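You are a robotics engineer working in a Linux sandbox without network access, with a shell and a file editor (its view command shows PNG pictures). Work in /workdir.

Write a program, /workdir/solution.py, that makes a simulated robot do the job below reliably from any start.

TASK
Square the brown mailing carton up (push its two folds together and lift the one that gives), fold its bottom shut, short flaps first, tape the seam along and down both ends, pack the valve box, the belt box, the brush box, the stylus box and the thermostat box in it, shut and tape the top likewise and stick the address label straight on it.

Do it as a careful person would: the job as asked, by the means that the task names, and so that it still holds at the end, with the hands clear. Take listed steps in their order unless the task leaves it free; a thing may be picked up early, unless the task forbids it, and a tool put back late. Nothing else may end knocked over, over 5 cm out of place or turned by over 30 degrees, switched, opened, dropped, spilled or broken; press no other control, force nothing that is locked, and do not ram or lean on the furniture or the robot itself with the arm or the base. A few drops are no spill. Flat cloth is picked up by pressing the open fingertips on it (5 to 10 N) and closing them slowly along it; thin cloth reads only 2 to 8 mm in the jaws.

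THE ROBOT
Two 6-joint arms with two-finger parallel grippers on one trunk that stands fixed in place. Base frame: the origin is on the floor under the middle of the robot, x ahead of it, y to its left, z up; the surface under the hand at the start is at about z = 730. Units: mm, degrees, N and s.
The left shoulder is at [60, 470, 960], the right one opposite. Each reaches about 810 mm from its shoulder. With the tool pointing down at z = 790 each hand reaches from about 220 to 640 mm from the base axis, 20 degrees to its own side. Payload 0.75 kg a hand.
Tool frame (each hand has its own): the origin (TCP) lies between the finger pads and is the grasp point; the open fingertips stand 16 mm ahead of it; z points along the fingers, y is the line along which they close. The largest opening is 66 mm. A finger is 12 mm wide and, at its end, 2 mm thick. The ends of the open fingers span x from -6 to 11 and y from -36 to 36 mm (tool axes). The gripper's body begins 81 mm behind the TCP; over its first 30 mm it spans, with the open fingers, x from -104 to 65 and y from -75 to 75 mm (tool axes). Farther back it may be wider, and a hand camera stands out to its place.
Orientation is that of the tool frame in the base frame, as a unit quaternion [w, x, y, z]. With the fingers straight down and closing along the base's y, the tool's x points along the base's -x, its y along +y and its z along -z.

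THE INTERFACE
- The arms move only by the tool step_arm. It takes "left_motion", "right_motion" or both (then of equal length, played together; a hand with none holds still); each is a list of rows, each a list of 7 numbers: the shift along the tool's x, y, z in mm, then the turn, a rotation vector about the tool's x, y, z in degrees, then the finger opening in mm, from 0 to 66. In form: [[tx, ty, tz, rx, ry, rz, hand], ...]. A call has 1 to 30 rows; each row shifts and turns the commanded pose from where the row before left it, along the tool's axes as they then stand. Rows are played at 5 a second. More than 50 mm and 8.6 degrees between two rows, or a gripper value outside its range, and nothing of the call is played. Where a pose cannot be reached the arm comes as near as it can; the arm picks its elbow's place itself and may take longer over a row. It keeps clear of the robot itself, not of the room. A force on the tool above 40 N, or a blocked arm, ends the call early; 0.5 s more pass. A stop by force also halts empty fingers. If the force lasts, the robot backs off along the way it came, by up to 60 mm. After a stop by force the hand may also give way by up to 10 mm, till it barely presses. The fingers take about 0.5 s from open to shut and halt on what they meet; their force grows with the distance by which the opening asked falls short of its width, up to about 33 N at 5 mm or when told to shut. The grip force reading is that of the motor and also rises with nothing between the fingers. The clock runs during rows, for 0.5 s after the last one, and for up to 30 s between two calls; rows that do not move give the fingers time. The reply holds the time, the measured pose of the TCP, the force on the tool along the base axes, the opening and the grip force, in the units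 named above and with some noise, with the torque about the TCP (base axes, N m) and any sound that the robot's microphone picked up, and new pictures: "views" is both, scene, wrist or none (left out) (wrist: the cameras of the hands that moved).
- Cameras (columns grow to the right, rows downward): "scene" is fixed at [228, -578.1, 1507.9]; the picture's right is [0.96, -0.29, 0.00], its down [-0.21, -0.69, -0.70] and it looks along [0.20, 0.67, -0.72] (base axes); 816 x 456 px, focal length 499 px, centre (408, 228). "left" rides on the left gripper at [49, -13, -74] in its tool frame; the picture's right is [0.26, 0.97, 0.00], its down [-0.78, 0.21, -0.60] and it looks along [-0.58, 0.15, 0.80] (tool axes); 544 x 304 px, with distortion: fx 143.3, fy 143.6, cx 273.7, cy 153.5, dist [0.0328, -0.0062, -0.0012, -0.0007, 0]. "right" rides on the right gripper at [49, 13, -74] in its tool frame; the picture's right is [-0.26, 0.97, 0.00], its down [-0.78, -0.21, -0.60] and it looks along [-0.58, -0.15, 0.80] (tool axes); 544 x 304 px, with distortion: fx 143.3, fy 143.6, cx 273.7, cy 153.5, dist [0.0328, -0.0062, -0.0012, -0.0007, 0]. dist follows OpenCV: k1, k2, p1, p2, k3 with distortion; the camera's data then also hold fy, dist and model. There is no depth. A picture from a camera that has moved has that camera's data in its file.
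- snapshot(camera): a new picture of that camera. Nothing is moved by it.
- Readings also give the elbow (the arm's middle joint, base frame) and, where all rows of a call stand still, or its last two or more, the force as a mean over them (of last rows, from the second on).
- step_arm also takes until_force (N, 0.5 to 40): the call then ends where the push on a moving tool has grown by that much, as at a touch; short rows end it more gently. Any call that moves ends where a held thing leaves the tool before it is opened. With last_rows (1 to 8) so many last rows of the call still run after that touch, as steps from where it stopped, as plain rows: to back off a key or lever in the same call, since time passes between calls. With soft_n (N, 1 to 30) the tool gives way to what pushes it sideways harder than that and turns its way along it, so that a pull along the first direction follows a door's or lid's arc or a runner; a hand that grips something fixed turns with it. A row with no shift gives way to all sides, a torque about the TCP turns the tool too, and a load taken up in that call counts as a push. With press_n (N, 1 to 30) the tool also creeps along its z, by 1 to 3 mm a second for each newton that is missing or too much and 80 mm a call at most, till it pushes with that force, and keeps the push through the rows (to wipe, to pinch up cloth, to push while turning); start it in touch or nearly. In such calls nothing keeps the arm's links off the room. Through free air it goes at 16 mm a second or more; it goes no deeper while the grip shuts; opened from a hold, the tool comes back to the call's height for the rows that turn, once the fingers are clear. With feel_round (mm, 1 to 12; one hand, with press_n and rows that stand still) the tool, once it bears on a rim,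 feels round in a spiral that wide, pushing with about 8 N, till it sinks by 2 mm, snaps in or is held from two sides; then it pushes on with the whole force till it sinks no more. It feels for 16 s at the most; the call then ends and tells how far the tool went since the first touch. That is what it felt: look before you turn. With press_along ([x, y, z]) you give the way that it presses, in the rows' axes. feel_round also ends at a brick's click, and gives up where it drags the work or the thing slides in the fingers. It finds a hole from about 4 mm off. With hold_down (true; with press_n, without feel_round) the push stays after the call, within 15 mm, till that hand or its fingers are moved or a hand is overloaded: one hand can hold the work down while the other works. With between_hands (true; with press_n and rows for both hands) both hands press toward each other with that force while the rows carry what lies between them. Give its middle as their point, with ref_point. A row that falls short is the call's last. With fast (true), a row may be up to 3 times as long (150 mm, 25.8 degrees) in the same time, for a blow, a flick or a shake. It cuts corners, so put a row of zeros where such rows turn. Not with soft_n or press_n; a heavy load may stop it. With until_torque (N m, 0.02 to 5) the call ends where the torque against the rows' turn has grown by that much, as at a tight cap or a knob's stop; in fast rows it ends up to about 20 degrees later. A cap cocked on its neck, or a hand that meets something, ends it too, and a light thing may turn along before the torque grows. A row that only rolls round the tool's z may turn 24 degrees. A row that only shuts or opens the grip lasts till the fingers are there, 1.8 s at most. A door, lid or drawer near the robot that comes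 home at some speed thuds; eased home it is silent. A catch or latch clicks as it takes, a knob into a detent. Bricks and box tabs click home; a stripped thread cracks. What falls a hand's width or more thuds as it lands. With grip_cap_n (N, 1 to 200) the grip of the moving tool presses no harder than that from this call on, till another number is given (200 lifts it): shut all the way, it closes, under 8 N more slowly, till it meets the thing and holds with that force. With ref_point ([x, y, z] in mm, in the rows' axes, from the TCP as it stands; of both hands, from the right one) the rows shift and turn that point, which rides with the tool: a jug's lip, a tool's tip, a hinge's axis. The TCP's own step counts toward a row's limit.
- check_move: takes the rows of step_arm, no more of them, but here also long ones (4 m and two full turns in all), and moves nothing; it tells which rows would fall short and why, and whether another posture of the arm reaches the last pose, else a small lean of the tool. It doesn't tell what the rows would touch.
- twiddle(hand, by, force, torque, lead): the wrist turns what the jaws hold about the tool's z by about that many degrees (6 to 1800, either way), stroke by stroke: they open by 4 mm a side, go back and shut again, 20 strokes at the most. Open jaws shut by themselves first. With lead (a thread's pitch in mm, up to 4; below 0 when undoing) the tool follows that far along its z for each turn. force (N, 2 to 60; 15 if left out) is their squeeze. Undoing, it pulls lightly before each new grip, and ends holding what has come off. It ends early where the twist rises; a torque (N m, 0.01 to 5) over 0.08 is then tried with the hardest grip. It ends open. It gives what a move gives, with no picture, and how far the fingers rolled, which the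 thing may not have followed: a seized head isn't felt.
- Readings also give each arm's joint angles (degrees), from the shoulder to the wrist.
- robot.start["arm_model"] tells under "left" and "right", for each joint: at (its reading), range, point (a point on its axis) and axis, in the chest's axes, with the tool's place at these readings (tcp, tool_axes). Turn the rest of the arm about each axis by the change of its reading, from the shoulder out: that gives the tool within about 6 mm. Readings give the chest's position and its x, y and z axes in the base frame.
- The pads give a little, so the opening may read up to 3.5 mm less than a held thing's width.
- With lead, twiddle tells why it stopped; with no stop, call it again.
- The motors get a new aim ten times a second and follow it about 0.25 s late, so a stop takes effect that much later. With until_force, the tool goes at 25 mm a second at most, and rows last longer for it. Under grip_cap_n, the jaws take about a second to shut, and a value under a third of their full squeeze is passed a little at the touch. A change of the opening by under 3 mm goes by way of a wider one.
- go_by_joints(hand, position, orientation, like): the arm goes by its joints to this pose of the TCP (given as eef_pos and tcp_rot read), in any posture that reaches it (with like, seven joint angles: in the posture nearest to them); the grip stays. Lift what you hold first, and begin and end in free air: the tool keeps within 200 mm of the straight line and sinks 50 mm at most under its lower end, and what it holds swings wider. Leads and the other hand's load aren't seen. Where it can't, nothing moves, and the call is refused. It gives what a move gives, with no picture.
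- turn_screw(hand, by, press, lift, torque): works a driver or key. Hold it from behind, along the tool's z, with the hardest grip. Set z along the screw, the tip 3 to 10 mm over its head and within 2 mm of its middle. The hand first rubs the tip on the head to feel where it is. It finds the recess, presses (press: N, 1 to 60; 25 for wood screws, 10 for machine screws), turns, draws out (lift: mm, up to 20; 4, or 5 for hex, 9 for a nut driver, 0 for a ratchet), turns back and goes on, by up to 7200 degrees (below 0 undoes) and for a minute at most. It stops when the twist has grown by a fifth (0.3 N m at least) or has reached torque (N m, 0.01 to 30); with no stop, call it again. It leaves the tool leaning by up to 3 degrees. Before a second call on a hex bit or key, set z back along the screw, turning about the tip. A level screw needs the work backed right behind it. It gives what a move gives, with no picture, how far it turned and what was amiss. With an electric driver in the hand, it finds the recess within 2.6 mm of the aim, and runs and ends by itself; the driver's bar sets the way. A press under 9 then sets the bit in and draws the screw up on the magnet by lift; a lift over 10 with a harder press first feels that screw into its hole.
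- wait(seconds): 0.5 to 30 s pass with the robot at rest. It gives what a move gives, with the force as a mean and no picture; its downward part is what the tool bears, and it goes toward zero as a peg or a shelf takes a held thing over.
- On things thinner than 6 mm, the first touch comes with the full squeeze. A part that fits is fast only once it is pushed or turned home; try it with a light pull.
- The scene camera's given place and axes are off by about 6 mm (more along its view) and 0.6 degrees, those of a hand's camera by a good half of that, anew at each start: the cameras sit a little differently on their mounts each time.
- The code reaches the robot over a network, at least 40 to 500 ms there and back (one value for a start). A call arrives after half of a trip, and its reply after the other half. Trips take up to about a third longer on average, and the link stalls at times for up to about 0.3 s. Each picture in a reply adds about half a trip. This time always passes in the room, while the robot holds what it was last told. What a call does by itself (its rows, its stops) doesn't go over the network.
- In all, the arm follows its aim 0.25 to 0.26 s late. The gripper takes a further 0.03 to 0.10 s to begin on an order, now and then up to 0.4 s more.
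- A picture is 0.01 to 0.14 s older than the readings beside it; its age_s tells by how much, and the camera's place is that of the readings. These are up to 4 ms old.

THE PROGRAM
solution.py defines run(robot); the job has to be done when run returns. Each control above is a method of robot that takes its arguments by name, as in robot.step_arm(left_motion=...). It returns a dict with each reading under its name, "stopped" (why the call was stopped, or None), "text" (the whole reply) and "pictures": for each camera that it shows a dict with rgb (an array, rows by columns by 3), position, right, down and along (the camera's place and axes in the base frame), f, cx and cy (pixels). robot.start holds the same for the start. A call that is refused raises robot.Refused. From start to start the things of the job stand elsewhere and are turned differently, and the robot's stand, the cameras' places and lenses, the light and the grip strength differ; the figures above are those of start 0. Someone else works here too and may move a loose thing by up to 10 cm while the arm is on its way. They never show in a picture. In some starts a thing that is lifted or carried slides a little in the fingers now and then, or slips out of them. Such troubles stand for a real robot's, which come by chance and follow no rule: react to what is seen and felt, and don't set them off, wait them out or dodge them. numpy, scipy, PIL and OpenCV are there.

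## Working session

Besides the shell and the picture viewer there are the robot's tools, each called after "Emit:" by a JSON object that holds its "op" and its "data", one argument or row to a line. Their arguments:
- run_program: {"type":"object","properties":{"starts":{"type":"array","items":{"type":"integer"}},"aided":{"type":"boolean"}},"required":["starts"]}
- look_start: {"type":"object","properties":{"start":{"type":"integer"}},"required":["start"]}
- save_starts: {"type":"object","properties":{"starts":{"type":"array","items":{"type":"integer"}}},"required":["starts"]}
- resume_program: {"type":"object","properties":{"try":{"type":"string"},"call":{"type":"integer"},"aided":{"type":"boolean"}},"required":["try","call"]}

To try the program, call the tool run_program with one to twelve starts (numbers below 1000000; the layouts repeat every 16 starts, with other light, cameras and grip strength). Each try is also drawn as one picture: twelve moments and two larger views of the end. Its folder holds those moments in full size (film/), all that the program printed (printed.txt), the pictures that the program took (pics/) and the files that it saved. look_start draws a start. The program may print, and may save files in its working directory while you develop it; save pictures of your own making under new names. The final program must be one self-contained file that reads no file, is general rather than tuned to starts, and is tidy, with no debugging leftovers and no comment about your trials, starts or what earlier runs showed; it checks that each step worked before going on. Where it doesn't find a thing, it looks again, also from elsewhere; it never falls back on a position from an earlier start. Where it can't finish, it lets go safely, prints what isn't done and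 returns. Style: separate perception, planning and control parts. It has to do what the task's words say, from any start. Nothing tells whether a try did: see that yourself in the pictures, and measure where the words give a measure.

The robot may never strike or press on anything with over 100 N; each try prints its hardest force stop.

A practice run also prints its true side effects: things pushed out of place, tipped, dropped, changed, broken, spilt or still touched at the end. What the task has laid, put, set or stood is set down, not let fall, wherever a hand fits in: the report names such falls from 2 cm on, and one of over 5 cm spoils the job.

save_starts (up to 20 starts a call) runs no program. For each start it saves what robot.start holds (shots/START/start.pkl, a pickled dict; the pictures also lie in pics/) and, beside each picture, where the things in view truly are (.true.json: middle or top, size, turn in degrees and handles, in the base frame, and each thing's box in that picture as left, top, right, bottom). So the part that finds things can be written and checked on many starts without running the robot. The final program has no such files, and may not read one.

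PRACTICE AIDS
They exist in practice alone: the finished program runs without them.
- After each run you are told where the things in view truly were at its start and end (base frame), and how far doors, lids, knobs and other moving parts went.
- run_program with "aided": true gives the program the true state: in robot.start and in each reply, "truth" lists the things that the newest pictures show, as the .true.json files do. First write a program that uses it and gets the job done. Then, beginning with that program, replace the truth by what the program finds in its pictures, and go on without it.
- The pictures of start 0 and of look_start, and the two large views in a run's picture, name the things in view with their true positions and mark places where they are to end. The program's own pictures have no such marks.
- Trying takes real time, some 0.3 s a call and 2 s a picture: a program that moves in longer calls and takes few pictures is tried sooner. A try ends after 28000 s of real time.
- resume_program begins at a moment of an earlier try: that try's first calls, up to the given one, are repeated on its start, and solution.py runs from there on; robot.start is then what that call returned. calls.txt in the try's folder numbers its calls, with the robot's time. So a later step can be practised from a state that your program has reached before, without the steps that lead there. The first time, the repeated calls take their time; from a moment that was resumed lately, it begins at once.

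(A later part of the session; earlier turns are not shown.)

View /workdir/viz/poster.png

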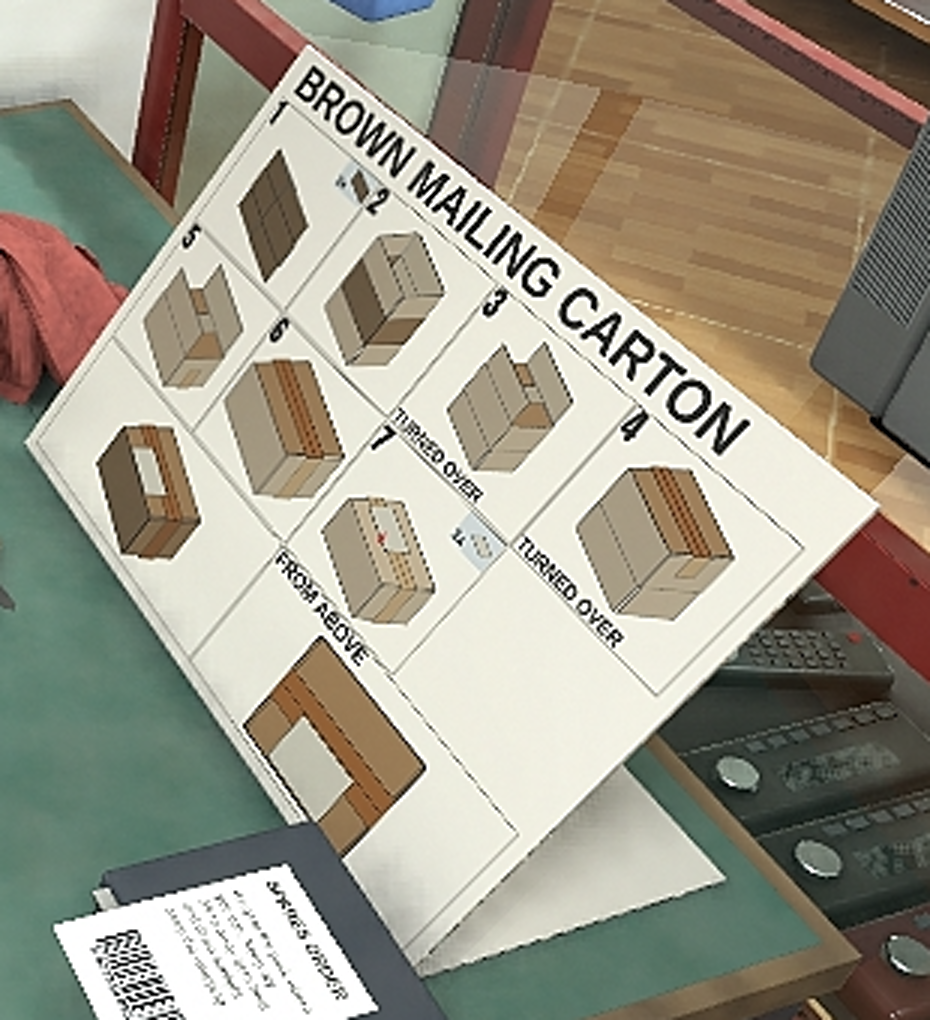

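View /workdir/viz/gun.png

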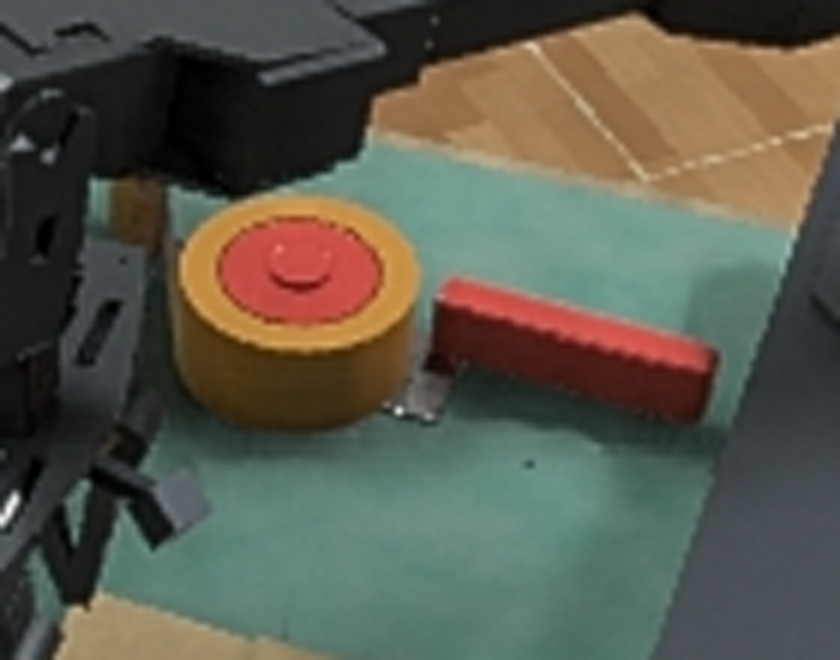

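```bash
cd /workdir; python3 -c "
import json,pickle,numpy as np
names=set()
for i in range(16):
    T={}
    for c in ('scene','left','right'):
        for t in json.load(open(f'shots/{i}/pics/000_{c}.true.json'))['things']:
            T[t['name']]=t; names.add(t['name'])
    d=pickle.load(open(f'shots/{i}/start.pkl','rb'))
    def s(n):
        t=T.get(n)
        return '-' if t is None else str([int(x) for x in t['centre']])+' %d'%t['yaw']
    print(i,'C',s('brown mailing carton'),'L',s('address label'),'B',s('order board'),[ (T[n]['centre'],T[n].get('yaw')) for n in T if 'tape' in n], d['chest position'][2], d['pictures']['scene']['position'].round().tolist())
print(names)
for t in json.load(open(f'shots/5/pics/000_scene.true.json'))['things']: 
    if 'tape' in t['name'] or 'carton' in t['name']: print(t)
"

```

```text
0 C [394, 5, 732] -94 L [545, -254, 805] -104 B [397, 401, 734] -122 [] 960.2 [228.0, -578.0, 1508.0]
1 C [476, 92, 732] -97 L [659, -230, 805] -90 B [487, 382, 734] 1 [] 960.0 [343.0, -402.0, 1652.0]
2 C [327, -16, 732] -93 L [509, -280, 805] -90 B [373, 346, 734] 88 [] 959.9 [22.0, 734.0, 1913.0]
3 C [374, -16, 732] -67 L [550, -310, 805] -97 B [391, 358, 734] 95 [] 960.1 [188.0, -684.0, 1445.0]
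4 C [361, 41, 732] -97 L [559, -280, 805] -90 B [389, 362, 734] 31 [] 960.2 [-68.0, 810.0, 1900.0]
5 C [367, -19, 732] -81 L [559, -330, 805] -90 B [368, 357, 734] 82 [] 959.9 [-480.0, 819.0, 2161.0]
6 C [406, 33, 732] -68 L [609, -280, 805] -90 B [443, 356, 734] 78 [] 960.0 [-87.0, 743.0, 1862.0]
7 C - L [659, -230, 805] -90 B [506, 390, 734] 8 [] 960.0 [284.0, -600.0, 1449.0]
8 C [406, 18, 732] -87 L [597, -277, 805] -92 B [459, 353, 734] -88 [] 960.0 [84.0, 576.0, 1582.0]
9 C [390, 55, 732] -90 L [559, -280, 805] -90 B [377, 388, 734] -3 [] 960.1 [-88.0, 720.0, 1960.0]
10 C [490, 105, 732] -90 L [659, -230, 805] -90 B [501, 415, 734] 80 [] 960.0 [251.0, 860.0, 1428.0]
11 C - L [550, -327, 805] -91 B [376, 369, 734] -74 [] 960.0 [233.0, -681.0, 1446.0]
12 C [310, 18, 732] -94 L [492, -262, 805] -95 B - [] 960.0 [119.0, 604.0, 1630.0]
13 C [477, 55, 732] -99 L [639, -279, 805] -88 B [501, 361, 734] 81 [] 960.1 [93.0, 992.0, 1690.0]
14 C [412, 54, 732] -71 L [543, -273, 805] -85 B [408, 336, 734] -93 [] 960.0 [-685.0, 1291.0, 2265.0]
15 C [316, 78, 732] -95 L [509, -280, 805] -90 B - [] 960.0 [-216.0, 939.0, 2283.0]
{'belt box', 'brown mailing carton front bottom flap', 'brown mailing carton left wall', 'brown mailing carton back wall', 'brush box', 'brown mailing carton right wall', 'brown mailing carton right bottom flap', 'valve box', 'brown mailing carton', 'brown mailing carton left top flap', 'order board', 'address label', 'brown mailing carton inside', 'brown mailing carton back top flap', 'thermostat box', 'brown mailing carton left bottom flap', 'stylus box', 'brown mailing carton front top flap', 'brown mailing carton back bottom flap'}
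{'name': 'brown mailing carton', 'centre': [367.0, -19.0, 732.0], 'size': [220.0, 101.0, 4.0], 'yaw': -81.0, 'tilt': 0, 'foot_top_z': [730.0, 733.0]}
{'name': 'brown mailing carton inside', 'top': [323.0, -25.0, 813.0], 'size': [208.0, 148.0], 'yaw': -81.0}
{'name': 'brown mailing carton left wall', 'centre': [363.0, 11.0, 738.0], 'moves': 'turns', 'axis': [-0.99, -0.15, 0.0], 'pivot': [374.0, -68.0, 739.0], 'now': 2.0, 'shut_open': [90.0, 0.0], 'box': [395, 236, 454, 286]}
{'name': 'brown mailing carton left bottom flap', 'centre': [276.0, -2.0, 738.0], 'handles': [[248.0, -32.0, 739.0]], 'moves': 'turns', 'axis': [0.15, -0.99, 0.03], 'pivot': [316.0, 4.0, 738.0], 'now': 0.0, 'shut_open': [90.0, 0.0], 'box': [421, 252, 476, 300]}
{'name': 'brown mailing carton front bottom flap', 'centre': [277.0, -32.0, 732.0], 'handles': [[239.0, -2.0, 732.0]], 'moves': 'turns', 'axis': [-0.15, 0.99, 0.0], 'pivot': [317.0, -26.0, 732.0], 'now': 0.0, 'shut_open': [90.0, 0.0], 'box': [422, 253, 489, 301]}
{'name': 'brown mailing carton back wall', 'centre': [391.0, -177.0, 741.0], 'moves': 'turns', 'axis': [-0.99, -0.15, 0.0], 'pivot': [407.0, -285.0, 739.0], 'now': 178.0, 'shut_open': [90.0, 0.0], 'box': [429, 197, 499, 253]}
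{'name': 'brown mailing carton back bottom flap', 'centre': [301.0, -190.0, 741.0], 'handles': [[274.0, -230.0, 741.0]], 'moves': 'turns', 'axis': [0.15, -0.99, 0.0], 'pivot': [341.0, -184.0, 741.0], 'now': 0.0, 'shut_open': [90.0, 0.0], 'box': [457, 212, 520, 266]}
{'name': 'brown mailing carton left top flap', 'centre': [449.0, 24.0, 738.0], 'handles': [[481.0, 29.0, 738.0]], 'moves': 'turns', 'axis': [-0.15, 0.99, -0.03], 'pivot': [409.0, 18.0, 738.0], 'now': 0.0, 'shut_open': [90.0, 0.0], 'box': [376, 224, 429, 268]}
{'name': 'brown mailing carton front top flap', 'centre': [457.0, -5.0, 732.0], 'handles': [[489.0, 0.0, 732.0]], 'moves': 'turns', 'axis': [0.15, -0.99, 0.0], 'pivot': [417.0, -11.0, 732.0], 'now': 0.0, 'shut_open': [90.0, 0.0], 'box': [377, 224, 429, 269]}
```

Emit:
{"op": "look_start", "data": {
  "start": 5
}}

```text
clock: 0.0
left_eef_pos: [370.5, 261.7, 1026.0]
left_tcp_rot: [-0.009, 0.001, 1.0, 0.006]
left_force: [1.0, 0.0, -0.1]
left_moment: [0.01, -0.04, 0.0]
left_grip_width: 65.6
left_gripper_force: 0.1
left_joint angles: [33.8, 3.8, 0.0, 91.9, 0.0, 85.5, 33.7]
left_elbow: [125.2, 427.6, 1256.5]
right_eef_pos: [346.3, -61.0, 1014.5]
right_tcp_rot: [-0.007, -0.003, 1.0, -0.009]
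right_force: [0.1, -0.4, 1.3]
right_moment: [-0.01, -0.01, 0.0]
right_grip_width: 65.8
right_gripper_force: 0.0
right_joint angles: [55.0, 30.9, 0.0, 53.8, 0.1, 96.6, 54.6]
right_elbow: [178.2, -301.7, 1188.0]
chest position: [0.2, -0.1, 959.9]
chest axes: [[1.0, -0.0002, 0.0], [0.0002, 1.0, 0.0], [0.0, 0.0, 1.0]]
pictures: runs/002_start5/pics/000_scene.png, runs/002_start5/pics/000_right.png, runs/002_start5/pics/000_left.png
```

```bash
cd /workdir; cat > probe_helper.py <<'EOF'
X = 1
EOF
cat > solution.py <<'EOF'
import numpy as np, os, sys, time
from scipy.spatial.transform import Rotation as Rot

def pose(r, h):
    q = r[h + '_tcp_rot']
    return np.array(r[h + '_eef_pos'], float), Rot.from_quat([q[1], q[2], q[3], q[0]]).as_matrix()

def rows(p0, R0, p1, R1, g, step=40., rstep=8.):
    rv = Rot.from_matrix(R0.T @ R1).as_rotvec(degrees=True)
    n = int(max(1, np.ceil(np.linalg.norm(p1 - p0) / step), np.ceil(np.linalg.norm(rv) / rstep)))
    out = []
    for i in range(n):
        R = R0 @ Rot.from_rotvec(rv * i / n, degrees=True).as_matrix()
        out.append(list(R.T @ (p1 - p0) / n) + list(rv / n) + [g])
    return out

def down(yaw, tilt=0):
    return Rot.from_euler('z', yaw, degrees=True).as_matrix() @ Rot.from_euler('y', -tilt, degrees=True).as_matrix() @ np.diag([-1., 1, -1])

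def run(robot):
    print(os.getcwd(), os.listdir('.'))
    try:
        import probe_helper
        print('import ok')
    except Exception as e:
        print('import failed', e)
    r = robot.start
    print([k for k in r])
    p, R = pose(r, 'right')
    for tp, tR in [([330, -250, 950], down(0, -20)), ([380, -420, 950], down(0, -30)), ([380, -420, 860], down(0, -30)), ([420, -420, 860], down(90, 0)), ([430, -270, 900], down(0, 0)), ([430, -100, 950], down(0, 45))]:
        tp = np.array(tp, float)
        t = time.time()
        r = robot.step_arm(right_motion=rows(p, R, tp, tR, 66) + [[0, 0, 0, 0, 0, 0, 66]] * 2, views='wrist')
        p, R = tp, tR
        pm, Rm = pose(r, 'right')
        print('err', pm - p, Rot.from_matrix(Rm @ R.T).as_rotvec(degrees=True).round(2), 'real', time.time() - t, r['clock'])
    print(r['text'])
    print([k for k in r])
EOF
```

```text
(no output)
```

Emit:
{"op": "run_program", "data": {
  "starts": [0],
  "aided": true
}}

```text
start 0: the program ran to its end; ended at 16 s after 6 calls; force stops 0; side effects: none; picture: runs/003_start0/film.png
truly, at the start (base frame, mm): brown mailing carton middle [394.0, 5.0, 732.0], turned -94.0 degrees; valve box middle [498.0, 416.0, 758.0], turned -32.0 degrees; brown mailing carton inside top [350.0, 8.0, 813.0], turned -94.0 degrees; belt box middle [445.0, 312.0, 751.0], turned -32.0 degrees; brush box middle [391.0, 477.0, 753.0], turned -32.0 degrees; stylus box middle [358.0, 361.0, 750.0], turned -32.0 degrees; thermostat box middle [294.0, 418.0, 755.0], turned -32.0 degrees; address label middle [545.0, -254.0, 805.0], turned -104.0 degrees; brown mailing carton left bottom flap middle [309.0, 41.0, 738.0], turned to 0.0 degrees (shut 90.0, open 0.0);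 brown mailing carton front bottom flap middle [303.0, 11.0, 732.0], turned to 0.0 degrees (shut 90.0, open 0.0); brown mailing carton left wall middle [396.0, 35.0, 738.0], turned to 2.0 degrees (shut 90.0, open 0.0); brown mailing carton back bottom flap middle [292.0, -149.0, 741.0], turned to 0.0 degrees (shut 90.0, open 0.0); brown mailing carton back wall middle [383.0, -155.0, 741.0], turned to 178.0 degrees (shut 90.0, open 0.0); brown mailing carton right bottom flap middle [294.0, -179.0, 735.0], turned to -0.0 degrees (shut 90.0, open 0.0); brown mailing carton left top flap middle [483.0, 29.0, 738.0], turned to 0.0 degrees (shut 90.0, open 0.0); order board middle [397.0, 401.0, 734.0], turned -122.0 degrees
truly, at the end (base frame, mm): brown mailing carton middle [394.0, 5.0, 732.0], turned -94.0 degrees; valve box middle [498.0, 416.0, 758.0], turned -32.0 degrees; brown mailing carton inside top [350.0, 8.0, 813.0], turned -94.0 degrees; belt box middle [445.0, 312.0, 751.0], turned -32.0 degrees; brush box middle [391.0, 477.0, 753.0], turned -32.0 degrees; stylus box middle [358.0, 361.0, 750.0], turned -32.0 degrees; thermostat box middle [294.0, 418.0, 755.0], turned -32.0 degrees; address label middle [545.0, -254.0, 805.0], turned -104.0 degrees; brown mailing carton back wall middle [383.0, -155.0, 741.0], turned to 178.0 degrees (shut 90.0, open 0.0); brown mailing carton back top flap middle [475.0, -161.0, 741.0], turned to 0.0 degrees (shut 90.0, open 0.0); brown mailing carton right wall middle [381.0, -185.0, 735.0], turned to 2.0 degrees (shut 90.0, open 0.0); brown mailing carton right top flap middle [469.0, -191.0, 735.0], turned to -0.0 degrees (shut 90.0, open 0.0); brown mailing carton front top flap middle [485.0, -1.0, 732.0],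 turned to 0.0 degrees (shut 90.0, open 0.0); brown mailing carton left wall middle [396.0, 35.0, 738.0], turned to 2.0 degrees (shut 90.0, open 0.0); brown mailing carton left top flap middle [483.0, 29.0, 738.0], turned to 0.0 degrees (shut 90.0, open 0.0); brown mailing carton back bottom flap middle [292.0, -149.0, 741.0], turned to 0.0 degrees (shut 90.0, open 0.0)
truly, parts that move: brown mailing carton left bottom flap turns from 90 (shut) to 0 (open) degrees: 0 at the start, 0 to 0 on the way, 0 at the end; brown mailing carton front bottom flap turns from 90 (shut) to 0 (open) degrees: 0 at the start, 0 to 0 on the way, 0 at the end; brown mailing carton left wall turns from 90 (shut) to 0 (open) degrees: 2 at the start, 2 to 2 on the way, 2 at the end; brown mailing carton back bottom flap turns from 90 (shut) to 0 (open) degrees: 0 at the start, 0 to 0 on the way, 0 at the end; brown mailing carton back wall turns from 90 (shut) to 0 (open) degrees: 178 at the start, 178 to 178 on the way, 178 at the end; brown mailing carton right bottom flap turns from 90 (shut) to 0 (open) degrees: -0 at the start, -0 to -0 on the way, -0 at the end; brown mailing carton left top flap turns from 90 (shut) to 0 (open) degrees: 0 at the start, 0 to 0 on the way, 0 at the end; brown mailing carton right wall turns from 90 (shut) to 0 (open) degrees: 2 at the start, 2 to 2 on the way, 2 at the end
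/workdir/runs/003_start0 ['.link', 'solution.py', 'printed.txt', 'pics']
import failed No module named 'probe_helper'
['stopped', 'text', 'clock', 'left_eef_pos', 'left_tcp_rot', 'left_force', 'left_moment', 'left_grip_width', 'left_gripper_force', 'left_joint angles', 'left_elbow', 'right_eef_pos', 'right_tcp_rot', 'right_force', 'right_moment', 'right_grip_width', 'right_gripper_force', 'right_joint angles', 'right_elbow', 'chest position', 'chest axes', 'truth', 'pictures', 'arm_model']
err [ 0.8  0.9 -2.9] [ 0.52  0.28 -0.33] real 4.83950400352478 2.4
err [-1.4  2.  -1.5] [ 1.17  0.38 -0.08] real 3.9758236408233643 4.6
err [ 2.6  2.4 -0.1] [ 1.   -0.45 -0.27] real 3.598315954208374 6.4
err [-0.6  5.  -5.6] [1.05 0.73 0.16] real 4.702373743057251 10.0
err [-2.9 -0.7 -0.2] [ 0.69  0.57 -0.11] real 4.832570314407349 13.6
err [-1.5 -1.1  0.8] [ 0.34  0.48 -0.23] real 5.451230525970459 15.9
clock: 15.9
left_eef_pos: [457.5, 358.5, 1005.3]
left_tcp_rot: [-0.011, 0.001, 1.0, 0.003]
left_force: [-0.8, -0.2, -0.3]
left_mean force: [-1.0, -0.25, 0.2]
left_moment: [0.0, -0.01, -0.04]
left_grip_width: 65.9
left_gripper_force: 0.1
left_joint angles: [15.6, 11.7, 0.0, 85.3, 0.1, 84.2, 15.5]
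left_elbow: [174.5, 435.9, 1241.3]
right_eef_pos: [428.5, -101.1, 950.8]
right_tcp_rot: [0.379, 0.003, 0.926, 0.002]
right_force: [-4.0, -7.4, -0.3]
right_mean force: [-3.87, -6.67, -0.04]
right_moment: [0.06, 0.05, 0.08]
right_grip_width: 65.9
right_gripper_force: 0.1
right_joint angles: [58.2, 20.7, 0.0, 94.3, -50.5, 50.5, 86.9]
right_elbow: [147.9, -332.8, 1220.7]
right joints allow a turn about the tool's z of: [80.0, -260.0]
chest position: [-0.1, 0.0, 960.2]
chest axes: [[1.0, 0.0, 0.0], [0.0, 1.0, 0.0], [0.0, 0.0, 1.0]]
['stopped', 'text', 'clock', 'left_eef_pos', 'left_tcp_rot', 'left_force', 'left_mean force', 'left_moment', 'left_grip_width', 'left_gripper_force', 'left_joint angles', 'left_elbow', 'right_eef_pos', 'right_tcp_rot', 'right_force', 'right_mean force', 'right_moment', 'right_grip_width', 'right_gripper_force', 'right_joint angles', 'right_elbow', "right joints allow a turn about the tool's z of", 'chest position', 'chest axes', 'truth', 'pictures']
```

```bash
cd /workdir; ls runs/003_start0 runs/003_start0/pics runs/003_start0/film; cat runs/003_start0/calls.txt | cut -c1-200; cat > mont.py <<'EOF'
import sys, cv2, numpy as np
def montage(files, out, cols=2, scale=1.0):
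    ims=[cv2.imread(f) for f in files]
    ims=[cv2.resize(i,None,fx=scale,fy=scale,interpolation=cv2.INTER_CUBIC if scale>1 else cv2.INTER_AREA) for i in ims]
    h=max(i.shape[0] for i in ims); w=max(i.shape[1] for i in ims)
    rows=-(-len(ims)//cols)
    M=np.zeros((rows*h,cols*w,3),np.uint8)
    for k,i in enumerate(ims):
        M[k//cols*h:k//cols*h+i.shape[0],k%cols*w:k%cols*w+i.shape[1]]=i
        cv2.putText(M,files[k].split('/')[-1][:-4],(k%cols*w+4,k//cols*h+14),0,0.45,(0,255,255),1)
    cv2.imwrite(out,M)
if __name__=='__main__':
    montage(sys.argv[3:],'/workdir/viz/m.png',int(sys.argv[1]),float(sys.argv[2]))
EOF
python3 mont.py 2 1.5 runs/003_start0/pics/00[1-6]_right.png
```

```text
runs/003_start0:
calls.txt
film
film.png
pics
printed.txt
solution.py

runs/003_start0/film:
00_0s.png
01_0s.png
02_7s.png
03_7s.png
04_7s.png
05_7s.png
06_14s.png
07_14s.png
08_14s.png
09_14s.png
10_16s.png
11_16s.png

runs/003_start0/pics:
000_left.json
000_left.png
000_right.json
000_right.png
000_scene.json
000_scene.png
001_right.json
001_right.png
002_right.json
002_right.png
003_right.json
003_right.png
005_right.json
005_right.png
006_right.json
006_right.png
008_right.json
008_right.png
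1 2.4 s step_arm
2 4.6 s step_arm
3 6.4 s step_arm
4 10.0 s step_arm
5 13.6 s step_arm
6 15.9 s step_arm
```

View /workdir/viz/m.png

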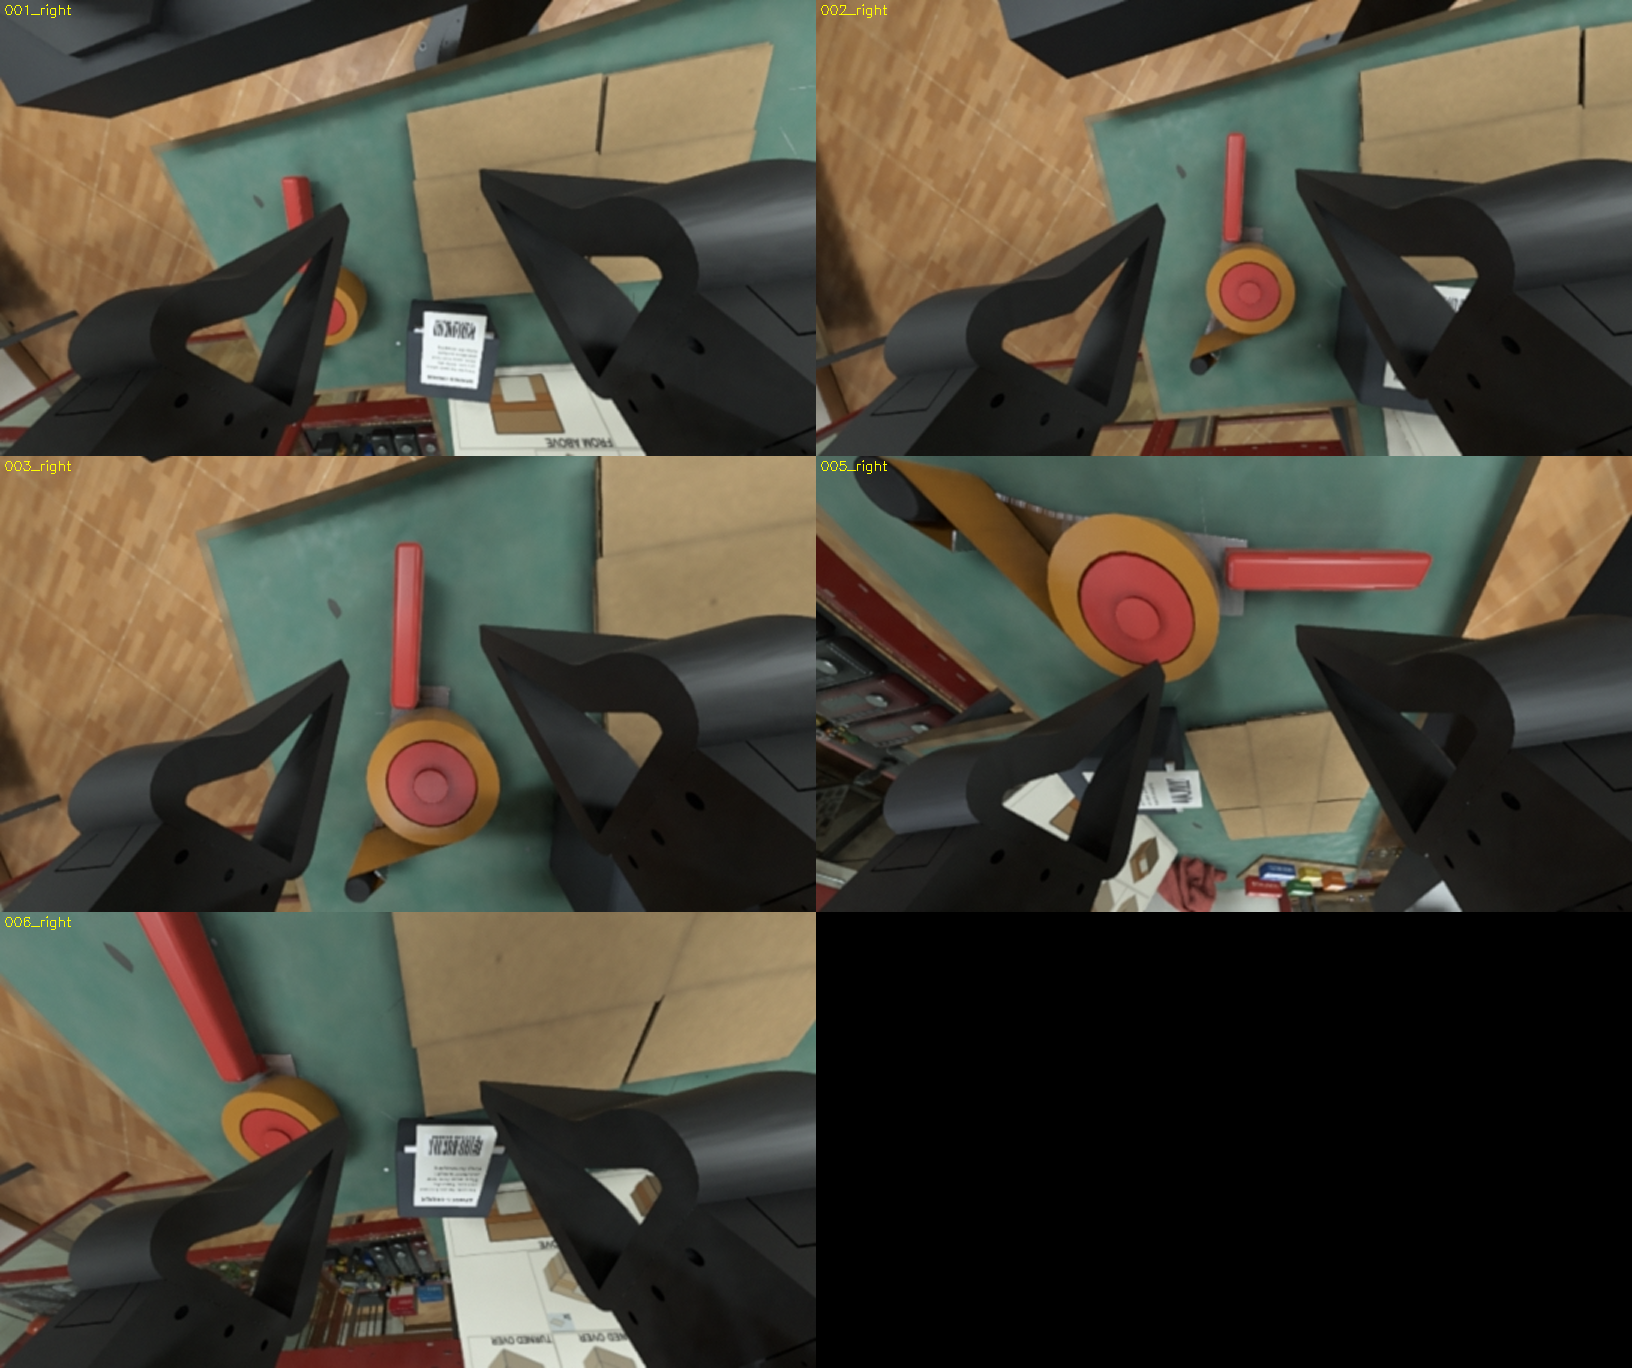

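```bash
cd /workdir; rm probe_helper.py; mkdir -p dev; cat > dev/t_box.py <<'EOF'
import json,pickle,numpy as np,cv2
from scipy.spatial.transform import Rotation as Rot
from scipy.optimize import least_squares
def proj(c,P,dr=np.zeros(3),dp=np.zeros(3)):
    R=Rot.from_rotvec(dr,degrees=True).as_matrix()@np.array([c['right'],c['down'],c['along']]).T
    X=(P-(np.array(c['position'])+dp))@R
    x=X[:,:2]/X[:,2:]
    if 'dist' in c:
        k1,k2,p1,p2,k3=c['dist']; r2=(x**2).sum(1); f=1+k1*r2+k2*r2**2
        x=np.c_[x[:,0]*f+2*p1*x[:,0]*x[:,1]+p2*(r2+2*x[:,0]**2), x[:,1]*f+p1*(r2+2*x[:,1]**2)+2*p2*x[:,0]*x[:,1]]
    return x*[c['f'],c.get('fy',c['f'])]+[c['cx'],c['cy']]
def corners(t):
    s=np.array(t['size'])/2
    return np.array([[a,b,c] for a in(-1,1) for b in(-1,1) for c in(-1,1)])*s@Rot.from_euler('z',t['yaw'],degrees=True).as_matrix().T+t['centre']
for i in range(16):
  for cam in ('scene','left'):
    c=json.load(open(f'shots/{i}/pics/000_{cam}.json'))
    T=[t for t in json.load(open(f'shots/{i}/pics/000_{cam}.true.json'))['things'] if 'box' in t and (t['name'].endswith(' box') or t['name']=='address label')]
    out=[]
    for t in T:
        u=proj(c,corners(t)); b=np.r_[u.min(0),u.max(0)]
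        out.append((np.array(t['box'])-b).round(0).astype(int).tolist())
    if i<8: print(i,cam,out)
EOF
python3 dev/t_box.py
```

```text
0 scene [[5, 2, 2, 0], [4, 5, 3, 1], [16, 3, 3, 1], [2, -2, 1, -2]]
0 left [[4, 8, 3, 6], [7, 10, 4, 6], [4, 13, 3, 9], [8, 15, 6, 9], [10, 80, -14, 14]]
1 scene [[1, 0, 1, -1], [1, -1, 1, -1], [2, 0, 2, -3], [2, -1, 1, -2], [2, -1, 2, -6], [4, -4, 4, -5]]
1 left [[-8, -16, -8, -19], [-5, -13, -6, -17], [-9, -11, -10, -13], [-5, -10, -6, -13], [-6, -7, -8, -8]]
2 scene [[8, -3, -8, -7], [8, -3, 7, -4], [7, -3, 7, -4], [8, -3, 7, -4], [8, -3, 8, -4], [6, -3, -3, -4]]
2 left [[-10, 69, -16, -5], [-6, 23, -13, -8], [-6, -4, -6, -3], [-4, -6, -4, -5], [-3, -3, -2, -4]]
3 scene [[-1, 2, -2, 1], [-1, 3, -4, 2], [-1, 1, -2, 1], [-1, 5, -2, -1], [-1, 2, -2, 1], [-4, -1, -6, -2]]
3 left [[3, 19, 4, 12], [1, 21, -2, 18], [0, 11, 0, 11], [4, 16, -1, 6], [-2, 13, -8, 14]]
4 scene [[-2, -2, -2, -2], [-2, -1, -2, -1], [-2, -2, -2, -2], [-2, -1, -3, -2], [-1, -1, -2, -1], [-3, -2, -4, -1]]
4 left [[7, 13, 5, 5], [1, 9, 0, 5], [5, 3, 3, 0], [0, 5, -1, 3], [3, 1, -2, -3]]
5 scene [[18, 11, -1, 4], [1, 4, 0, 3], [0, 4, 0, 3], [0, 3, 0, 3], [20, 5, 2, 1]]
5 left [[7, 20, 7, -1], [8, -2, 10, 0], [5, -1, 6, -1], [5, -1, 7, 1], [5, 0, 5, 0]]
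6 scene [[-4, 1, -4, 0], [-5, 1, -5, 0], [-5, 0, -4, 0], [-4, 1, -5, 0], [-5, 1, -5, 0], [-4, -1, -4, 0]]
6 left [[11, 5, 12, 1], [10, 3, 11, 3], [10, 2, 10, 0], [9, 3, 9, 3], [8, 1, 8, 0], [60, -2, 18, -28]]
7 scene [[7, 1, 6, -1], [8, -2, 7, -2], [7, -1, 7, -2], [7, -1, 7, -3], [7, -1, 7, -2], [8, -1, 9, 0]]
7 left [[-3, -8, -2, -7], [-3, -7, -4, -8], [-3, -8, -3, -8], [-3, -8, -4, -8], [-3, -8, -4, -9]]
```

```bash
cd /workdir; cat > dev/lib.py <<'EOF'
import numpy as np, cv2, pickle, time, json, os
from scipy.spatial.transform import Rotation as Rot
from scipy.optimize import least_squares
np.set_printoptions(precision=1, suppress=True, linewidth=200)
def rx(a): return Rot.from_euler('x', a, degrees=True).as_matrix()
def ry(a): return Rot.from_euler('y', a, degrees=True).as_matrix()
def rz(a): return Rot.from_euler('z', a, degrees=True).as_matrix()
def rv(R): return Rot.from_matrix(R).as_rotvec(degrees=True)
def rot(v): return Rot.from_rotvec(v, degrees=True).as_matrix()
def V(*a): return np.array(a, float)
def unit(v): v=np.asarray(v,float); return v/np.linalg.norm(v)
SIDE={'left':1,'right':-1}
LO=V(-175,-104,2,-175,-105,-175); HI=V(175,70,178,175,126,175)
def q6(r,h):
    q=np.array(r[h+'_joint angles'],float)[[0,1,3,4,5,6]]
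    return q*(V(-1,1,1,-1,1,-1) if h=='left' else 1)
def q7(q,h):
    q=q*(V(-1,1,1,-1,1,-1) if h=='left' else 1)
    return [q[0],q[1],0.,q[2],q[3],q[4],q[5]]
def chain(h,q):
    s=V(60,470*SIDE[h],960); R1=rz(q[0]); R2=R1@ry(q[1]); e=s+R2@V(60,0,300)
    R3=R2@ry(q[2]); w=e+R3@V(0,0,300); R4=R3@rz(q[3]); R5=R4@ry(q[4]); R6=R5@rz(q[5])
    return dict(pts=[s,s,e,w,w,w],axes=[V(0,0,1),R1[:,1],R1[:,1],R3[:,2],R4[:,1],R5[:,2]],p=w+200*R6[:,2],R=R6)
def fk(h,q):
    c=chain(h,q); return c['p'],c['R']
def ik_all(h,p,R):
    w=p-200*R[:,2]-V(60,470*SIDE[h],960); L1=np.hypot(60,300); d=np.linalg.norm(w)
    if d>L1+299.5 or d<60: return []
    q1=np.degrees(np.arctan2(w[1],w[0])); a=np.degrees(np.arctan2(np.hypot(w[0],w[1]),w[2]))
    b=np.degrees(np.arccos((L1*L1+d*d-9e4)/(2*L1*d))); c=np.degrees(np.arccos((L1*L1+9e4-d*d)/(600*L1)))
    q2=a-b-11.31; q3=180-c+11.31
    M=(rz(q1)@ry(q2+q3)).T@R; out=[]
    for s in (1,-1):
        q5=s*np.degrees(np.arccos(np.clip(M[2,2],-1,1)))
        q4=np.degrees(np.arctan2(s*M[1,2],s*M[0,2])); q6_=np.degrees(np.arctan2(s*M[2,1],-s*M[2,0]))
        q=V(q1,q2,q3,q4,q5,q6_)
        if (q>=LO).all() and (q<=HI).all(): out.append(q)
    return out
def ik(h,p,R,near=None):
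    s=ik_all(h,np.asarray(p,float),R)
    if not s: return None
    return min(s,key=lambda q:np.abs(q-(near if near is not None else V(0,0,90,0,60,0)))[3:].sum())
def pose(r,h):
    q=r[h+'_tcp_rot']
    return np.array(r[h+'_eef_pos'],float), Rot.from_quat([q[1],q[2],q[3],q[0]]).as_matrix()
def quat(R):
    q=Rot.from_matrix(R).as_quat(); return [q[3],q[0],q[1],q[2]]
DOWN=np.diag([-1.,1,-1])
def down(yaw=0,tilt=0,roll=0): return rz(yaw)@ry(-tilt)@DOWN@rz(roll)
def frame(z,x=None,y=None):
    z=unit(z)
    if x is not None:
        x=unit(x-z*np.dot(x,z)); return np.c_[x,np.cross(z,x),z]
    y=unit(y-z*np.dot(y,z)); return np.c_[np.cross(y,z),y,z]
def camR(c): return np.array([c['right'],c['down'],c['along']],float).T
def proj(c,P,R=None,p=None):
    R=camR(c) if R is None else R; p=np.array(c['position'],float) if p is None else p
    X=(np.atleast_2d(P)-p)@R
    x=X[:,:2]/X[:,2:]
    if 'dist' in c:
        k1,k2,p1,p2,k3=c['dist']; r2=np.minimum((x**2).sum(1),6.5); f=1+k1*r2+k2*r2**2
        x=np.c_[x[:,0]*f+2*p1*x[:,0]*x[:,1]+p2*(r2+2*x[:,0]**2), x[:,1]*f+p1*(r2+2*x[:,1]**2)+2*p2*x[:,0]*x[:,1]]
    return x*[c['f'],c.get('fy',c['f'])]+[c['cx'],c['cy']]
def rays(c,uv,R=None):
    uv=np.atleast_2d(np.asarray(uv,float))
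    K=np.array([[c['f'],0,c['cx']],[0,c.get('fy',c['f']),c['cy']],[0,0,1]])
    x=cv2.undistortPointsIter(uv.reshape(-1,1,2),K,np.array(c.get('dist',[0,0,0,0,0]),float),None,None,(3,30,1e-6)).reshape(-1,2)
    d=np.c_[x,np.ones(len(x))]@(camR(c) if R is None else R).T
    return d/np.linalg.norm(d,axis=1,keepdims=True)
def onplane(c,uv,z,R=None,p=None):
    p=np.array(c['position'],float) if p is None else p
    d=rays(c,uv,R); return p+d*((z-p[2])/d[:,2])[:,None]

class Bot:
    """Development wrapper: tracks the commanded poses and logs every reply."""
    def __init__(s,robot,cmd=None):
        s.robot=robot; s.r=robot.start; s.log=[s.r]
        s.cmd={h:pose(s.r,h) for h in SIDE}; s.g={h:66. for h in SIDE}
        if cmd: s.cmd.update(cmd)
    def note(s,r):
        s.r=r; r['cmd']={h:s.cmd[h] for h in SIDE}; s.log.append(r); return r
    def save(s):
        pickle.dump(s.log,open('log.pkl','wb'))
    def path(s,left=None,right=None,step=30.,rstep=8.,still=0,**kw):
        """left/right: lists of (p,R,g) way points of equal length"""
        W={h:w for h,w in (('left',left),('right',right)) if w}
        n=len(next(iter(W.values()))); rows={h:[] for h in W}; poses={h:[] for h in W}
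        cur={h:s.cmd[h] for h in W}
        for i in range(n):
            k=1
            for h in W:
                p,R,g=W[h][i]; p=cur[h][0] if p is None else np.asarray(p,float); R=cur[h][1] if R is None else R
                W[h][i]=(p,R,g)
                k=max(k,int(np.ceil(np.linalg.norm(p-cur[h][0])/step-1e-6)),int(np.ceil(np.linalg.norm(rv(cur[h][1].T@R))/rstep-1e-6)))
            for h in W:
                p,R,g=W[h][i]; p0,R0=cur[h]; v=rv(R0.T@R)
                if g is not None: s.g[h]=float(g)
                for j in range(k):
                    rows[h].append([float(x) for x in list((R0@rot(v*j/k)).T@(p-p0)/k)+list(v/k)+[s.g[h]]])
                    poses[h].append((p0+(p-p0)*(j+1)/k,R0@rot(v*(j+1)/k)))
                cur[h]=(p,R)
        for h in W:
            rows[h]+=[[0,0,0,0,0,0,s.g[h]]]*still; poses[h]+=[cur[h]]*still
        N=len(next(iter(rows.values()))); views=kw.pop('views',None)
        for a in range(0,N,30):
            k=dict(kw)
            if views and a+30>=N: k['views']=views
            r=s.robot.step_arm(**{h+'_motion':rows[h][a:a+30] for h in W},**k)
            for h in W: s.cmd[h]=poses[h][min(N,a+30)-1]
            if r['stopped']:
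                print('  stopped:',r['stopped'])
                for h in W: s.cmd[h]=pose(r,h)
                return s.note(r)
            s.note(r)
        return r
    def go(s,h,p=None,R=None,g=None,**kw):
        return s.path(**{h:[(p,R,g)]},**kw)
    def jgo(s,h,p,R,near=None):
        p=np.asarray(p,float); q=ik(h,p,R,near)
        r=s.robot.go_by_joints(hand=h,position=[float(x) for x in p],orientation=[float(x) for x in quat(R)],like=[float(x) for x in q7(q,h)])
        s.cmd[h]=(p,R); return s.note(r)
    def snap(s,c):
        return s.note(s.robot.snapshot(camera=c))
    def show(s,h,tag=''):
        p,R=pose(s.r,h)
        print(tag,h,'t',s.r['clock'],'p',p,'dp',p-s.cmd[h][0],'dR',rv(R@s.cmd[h][1].T),'F',s.r.get(h+'_mean force',s.r[h+'_force']),'w',s.r[h+'_grip_width'])
EOF
cat > solution.py <<'EOF'
import sys; sys.path.insert(0,'/workdir/dev')
from lib import *
def run(robot):
    b=Bot(robot)
    rng=np.random.default_rng(1)
    for h in SIDE:
        p,R=fk(h,q6(b.r,h)); print(h,p-pose(b.r,h)[0],rv(R@pose(b.r,h)[1].T))
    for k in range(16):
        T={}
        for h in SIDE:
            near=q6(b.r,h)
            while True:
                tgt=V(400,330,740) if h=='left' else V(400,-120,740)
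                p=V(rng.uniform(280,480),rng.uniform(180,420) if h=='left' else rng.uniform(-330,-80),rng.uniform(890,1000))
                z=unit(unit(tgt-p)+rng.normal(size=3)*0.2)
                R=frame(z,x=rz(rng.uniform(-110,110))@V(-1,0,0))
                R=R@ry(12)
                q=ik(h,p,R,near)
                if q is not None and 25<q[4]<115 and abs(q[3])<100 and abs(q[5])<150 and q[2]>35 and (p-200*R[:,2])[0]<520 and SIDE[h]*(p-200*R[:,2])[1]>130: break
            b.jgo(h,p,R,near)
        t=time.time()
        b.snap('left'); b.snap('right')
        if k<3: print(time.time()-t); b.show('left'); b.show('right')
    b.snap('scene')
    print(b.r['text'], list(b.r))
    b.save()
EOF
```

```text
(no output)
```

Emit:
{"op": "run_program", "data": {
  "starts": [0,3],
  "aided": true
}}

```text
start 0: the program crashed; ended at 4 s after 4 calls; force stops 0; side effects: none; picture: runs/004_start0/film.png
truly, at the start (base frame, mm): brown mailing carton middle [394.0, 5.0, 732.0], turned -94.0 degrees; valve box middle [498.0, 416.0, 758.0], turned -32.0 degrees; brown mailing carton inside top [350.0, 8.0, 813.0], turned -94.0 degrees; belt box middle [445.0, 312.0, 751.0], turned -32.0 degrees; brush box middle [391.0, 477.0, 753.0], turned -32.0 degrees; stylus box middle [358.0, 361.0, 750.0], turned -32.0 degrees; thermostat box middle [294.0, 418.0, 755.0], turned -32.0 degrees; address label middle [545.0, -254.0, 805.0], turned -104.0 degrees; brown mailing carton left bottom flap middle [309.0, 41.0, 738.0], turned to 0.0 degrees (shut 90.0, open 0.0); brown mailing carton front bottom flap middle [303.0, 11.0, 732.0], turned to 0.0 degrees (shut 90.0, open 0.0); brown mailing carton left wall middle [396.0, 35.0, 738.0], turned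 to 2.0 degrees (shut 90.0, open 0.0); brown mailing carton back bottom flap middle [292.0, -149.0, 741.0], turned to 0.0 degrees (shut 90.0, open 0.0); brown mailing carton back wall middle [383.0, -155.0, 741.0], turned to 178.0 degrees (shut 90.0, open 0.0); brown mailing carton right bottom flap middle [294.0, -179.0, 735.0], turned to -0.0 degrees (shut 90.0, open 0.0); brown mailing carton left top flap middle [483.0, 29.0, 738.0], turned to 0.0 degrees (shut 90.0, open 0.0); order board middle [397.0, 401.0, 734.0], turned -122.0 degrees
truly, at the end (base frame, mm): valve box middle [498.0, 416.0, 758.0], turned -32.0 degrees; belt box middle [445.0, 312.0, 751.0], turned -32.0 degrees; brush box middle [391.0, 477.0, 753.0], turned -32.0 degrees; stylus box middle [358.0, 361.0, 750.0], turned -32.0 degrees; thermostat box middle [294.0, 418.0, 755.0], turned -32.0 degrees; address label middle [545.0, -254.0, 805.0], turned -104.0 degrees; brown mailing carton back wall middle [383.0, -155.0, 741.0], turned to 178.0 degrees (shut 90.0, open 0.0); brown mailing carton right wall middle [381.0, -185.0, 735.0], turned to 2.0 degrees (shut 90.0, open 0.0); brown mailing carton right bottom flap middle [294.0, -179.0, 735.0], turned to -0.0 degrees (shut 90.0, open 0.0); brown mailing carton back bottom flap middle [292.0, -149.0, 741.0], turned to 0.0 degrees (shut 90.0, open 0.0); order board middle [397.0, 401.0, 734.0], turned -122.0 degrees; brown mailing carton right top flap middle [469.0, -191.0, 735.0], turned to -0.0 degrees (shut 90.0, open 0.0); brown mailing carton back top flap middle [475.0, -161.0, 741.0], turned to 0.0 degrees (shut 90.0, open 0.0); label feeder middle [570.0, -261.0, 767.0], turned -104.0 degrees; brown mailing carton front bottom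 flap middle [303.0, 11.0, 732.0], turned to 0.0 degrees (shut 90.0, open 0.0); brown mailing carton left wall middle [396.0, 35.0, 738.0], turned to 2.0 degrees (shut 90.0, open 0.0)
truly, parts that move: brown mailing carton left bottom flap turns from 90 (shut) to 0 (open) degrees: 0 at the start, 0 to 0 on the way, 0 at the end; brown mailing carton front bottom flap turns from 90 (shut) to 0 (open) degrees: 0 at the start, 0 to 0 on the way, 0 at the end; brown mailing carton left wall turns from 90 (shut) to 0 (open) degrees: 2 at the start, 2 to 2 on the way, 2 at the end; brown mailing carton back bottom flap turns from 90 (shut) to 0 (open) degrees: 0 at the start, 0 to 0 on the way, 0 at the end; brown mailing carton back wall turns from 90 (shut) to 0 (open) degrees: 178 at the start, 178 to 178 on the way, 178 at the end; brown mailing carton right bottom flap turns from 90 (shut) to 0 (open) degrees: -0 at the start, -0 to -0 on the way, -0 at the end; brown mailing carton left top flap turns from 90 (shut) to 0 (open) degrees: 0 at the start, 0 to 0 on the way, 0 at the end; brown mailing carton right wall turns from 90 (shut) to 0 (open) degrees: 2 at the start, 2 to 2 on the way, 2 at the end
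left [ 0.6  0.1 -0.3] [-0.1 -0.1  0. ]
right [-0.   0.1 -0.4] [-0.   0.1  0. ]
3.8082101345062256
Traceback (most recent call last):
  File "solution.py", line 23, in run
    if k<3: print(time.time()-t); b.show('left'); b.show('right')
                                  ~~~~~~^^^^^^^^
  File "/workdir/dev/lib.py", line 125, in show
    p,R=pose(s.r,h)
        ~~~~^^^^^^^
  File "/workdir/dev/lib.py", line 44, in pose
    q=r[h+'_tcp_rot']
      ~^^^^^^^^^^^^^^
KeyError: 'left_tcp_rot'

start 3: the program crashed; ended at 6 s after 4 calls; force stops 0; side effects: none; picture: runs/004_start3/film.png
truly, at the start (base frame, mm): brown mailing carton middle [374.0, -16.0, 732.0], turned -67.0 degrees; valve box middle [319.0, 286.0, 758.0], turned -175.0 degrees; brown mailing carton inside top [333.0, -34.0, 813.0], turned -67.0 degrees; belt box middle [299.0, 400.0, 751.0], turned -175.0 degrees; brush box middle [441.0, 300.0, 753.0], turned -175.0 degrees; stylus box middle [398.0, 414.0, 750.0], turned -175.0 degrees; thermostat box middle [483.0, 406.0, 755.0], turned -175.0 degrees; address label middle [550.0, -310.0, 805.0], turned -97.0 degrees; brown mailing carton left bottom flap middle [282.0, -23.0, 738.0], turned to 0.0 degrees (shut 90.0, open 0.0); order board middle [391.0, 358.0, 734.0], turned 95.0 degrees; brown mailing carton front bottom flap middle [290.0, -52.0, 732.0], turned to 0.0 degrees (shut 90.0, open 0.0); brown mailing carton left wall middle [362.0, 11.0, 738.0], turned to 2.0 degrees (shut 90.0, open 0.0); brown mailing carton back bottom flap middle [353.0, -199.0, 741.0], turned to 0.0 degrees (shut 90.0, open 0.0); brown mailing carton back wall middle [437.0, -163.0, 741.0], turned to 178.0 degrees (shut 90.0, open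 0.0); brown mailing carton left top flap middle [442.0, 46.0, 738.0], turned to 0.0 degrees (shut 90.0, open 0.0); brown mailing carton front top flap middle [458.0, 20.0, 732.0], turned to 0.0 degrees (shut 90.0, open 0.0)
truly, at the end (base frame, mm): valve box middle [319.0, 286.0, 758.0], turned -175.0 degrees; belt box middle [299.0, 400.0, 751.0], turned -175.0 degrees; brush box middle [441.0, 300.0, 753.0], turned -175.0 degrees; stylus box middle [398.0, 414.0, 750.0], turned -175.0 degrees; thermostat box middle [483.0, 406.0, 755.0], turned -175.0 degrees; address label middle [550.0, -310.0, 805.0], turned -97.0 degrees; brown mailing carton back bottom flap middle [353.0, -199.0, 741.0], turned to 0.0 degrees (shut 90.0, open 0.0); brown mailing carton right bottom flap middle [369.0, -225.0, 735.0], turned to -0.0 degrees (shut 90.0, open 0.0); brown mailing carton back wall middle [437.0, -163.0, 741.0], turned to 178.0 degrees (shut 90.0, open 0.0); brown mailing carton right wall middle [449.0, -191.0, 735.0], turned to 2.0 degrees (shut 90.0, open 0.0); order board middle [391.0, 358.0, 734.0], turned 95.0 degrees; brown mailing carton front bottom flap middle [290.0, -52.0, 732.0], turned to 0.0 degrees (shut 90.0, open 0.0); brown mailing carton back top flap middle [521.0, -127.0, 741.0], turned to 0.0 degrees (shut 90.0, open 0.0); brown mailing carton left bottom flap middle [282.0, -23.0, 738.0], turned to 0.0 degrees (shut 90.0, open 0.0); brown mailing carton left wall middle [362.0, 11.0, 738.0], turned to 2.0 degrees (shut 90.0, open 0.0); label feeder middle [576.0, -313.0, 767.0], turned -97.0 degrees
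truly, parts that move: brown mailing carton left bottom flap turns from 90 (shut) to 0 (open) degrees: 0 at the start, 0 to 0 on the way, 0 at the end; brown mailing carton front bottom flap turns from 90 (shut) to 0 (open) degrees: 0 at the start, 0 to 0 on the way, 0 at the end; brown mailing carton left wall turns from 90 (shut) to 0 (open) degrees: 2 at the start, 2 to 2 on the way, 2 at the end; brown mailing carton back bottom flap turns from 90 (shut) to 0 (open) degrees: 0 at the start, 0 to 0 on the way, 0 at the end; brown mailing carton back wall turns from 90 (shut) to 0 (open) degrees: 178 at the start, 178 to 178 on the way, 178 at the end; brown mailing carton left top flap turns from 90 (shut) to 0 (open) degrees: 0 at the start, 0 to 0 on the way, 0 at the end; brown mailing carton front top flap turns from 90 (shut) to 0 (open) degrees: 0 at the start, 0 to 0 on the way, 0 at the end; brown mailing carton right bottom flap turns from 90 (shut) to 0 (open) degrees: -0 at the start, -0 to -0 on the way, -0 at the end
left [ 0.5 -0.2 -0.2] [0.1 0.  0. ]
right [ 0.4  0.2 -0.8] [-0.   0.1 -0. ]
5.2542924880981445
Traceback (most recent call last):
  File "solution.py", line 23, in run
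    if k<3: print(time.time()-t); b.show('left'); b.show('right')
                                  ~~~~~~^^^^^^^^
  File "/workdir/dev/lib.py", line 125, in show
    p,R=pose(s.r,h)
        ~~~~^^^^^^^
  File "/workdir/dev/lib.py", line 44, in pose
    q=r[h+'_tcp_rot']
      ~^^^^^^^^^^^^^^
KeyError: 'left_tcp_rot'
```

```bash
cd /workdir; ls -la --time-style=full-iso runs/*/printed.txt runs/*/solution.py
```

```text
-rw-r--r-- 1 agent agent 2187 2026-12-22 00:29:04.251866354 +0000 runs/003_start0/printed.txt
-rw-r--r-- 1 agent agent 1662 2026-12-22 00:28:35.620656828 +0000 runs/003_start0/solution.py
-rw-r--r-- 1 agent agent  707 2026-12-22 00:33:22.407877243 +0000 runs/004_start0/printed.txt
-rw-r--r-- 1 agent agent 1109 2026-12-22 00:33:09.637263680 +0000 runs/004_start0/solution.py
-rw-r--r-- 1 agent agent  704 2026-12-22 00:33:26.883877432 +0000 runs/004_start3/printed.txt
-rw-r--r-- 1 agent agent 1109 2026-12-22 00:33:11.751564502 +0000 runs/004_start3/solution.py
```

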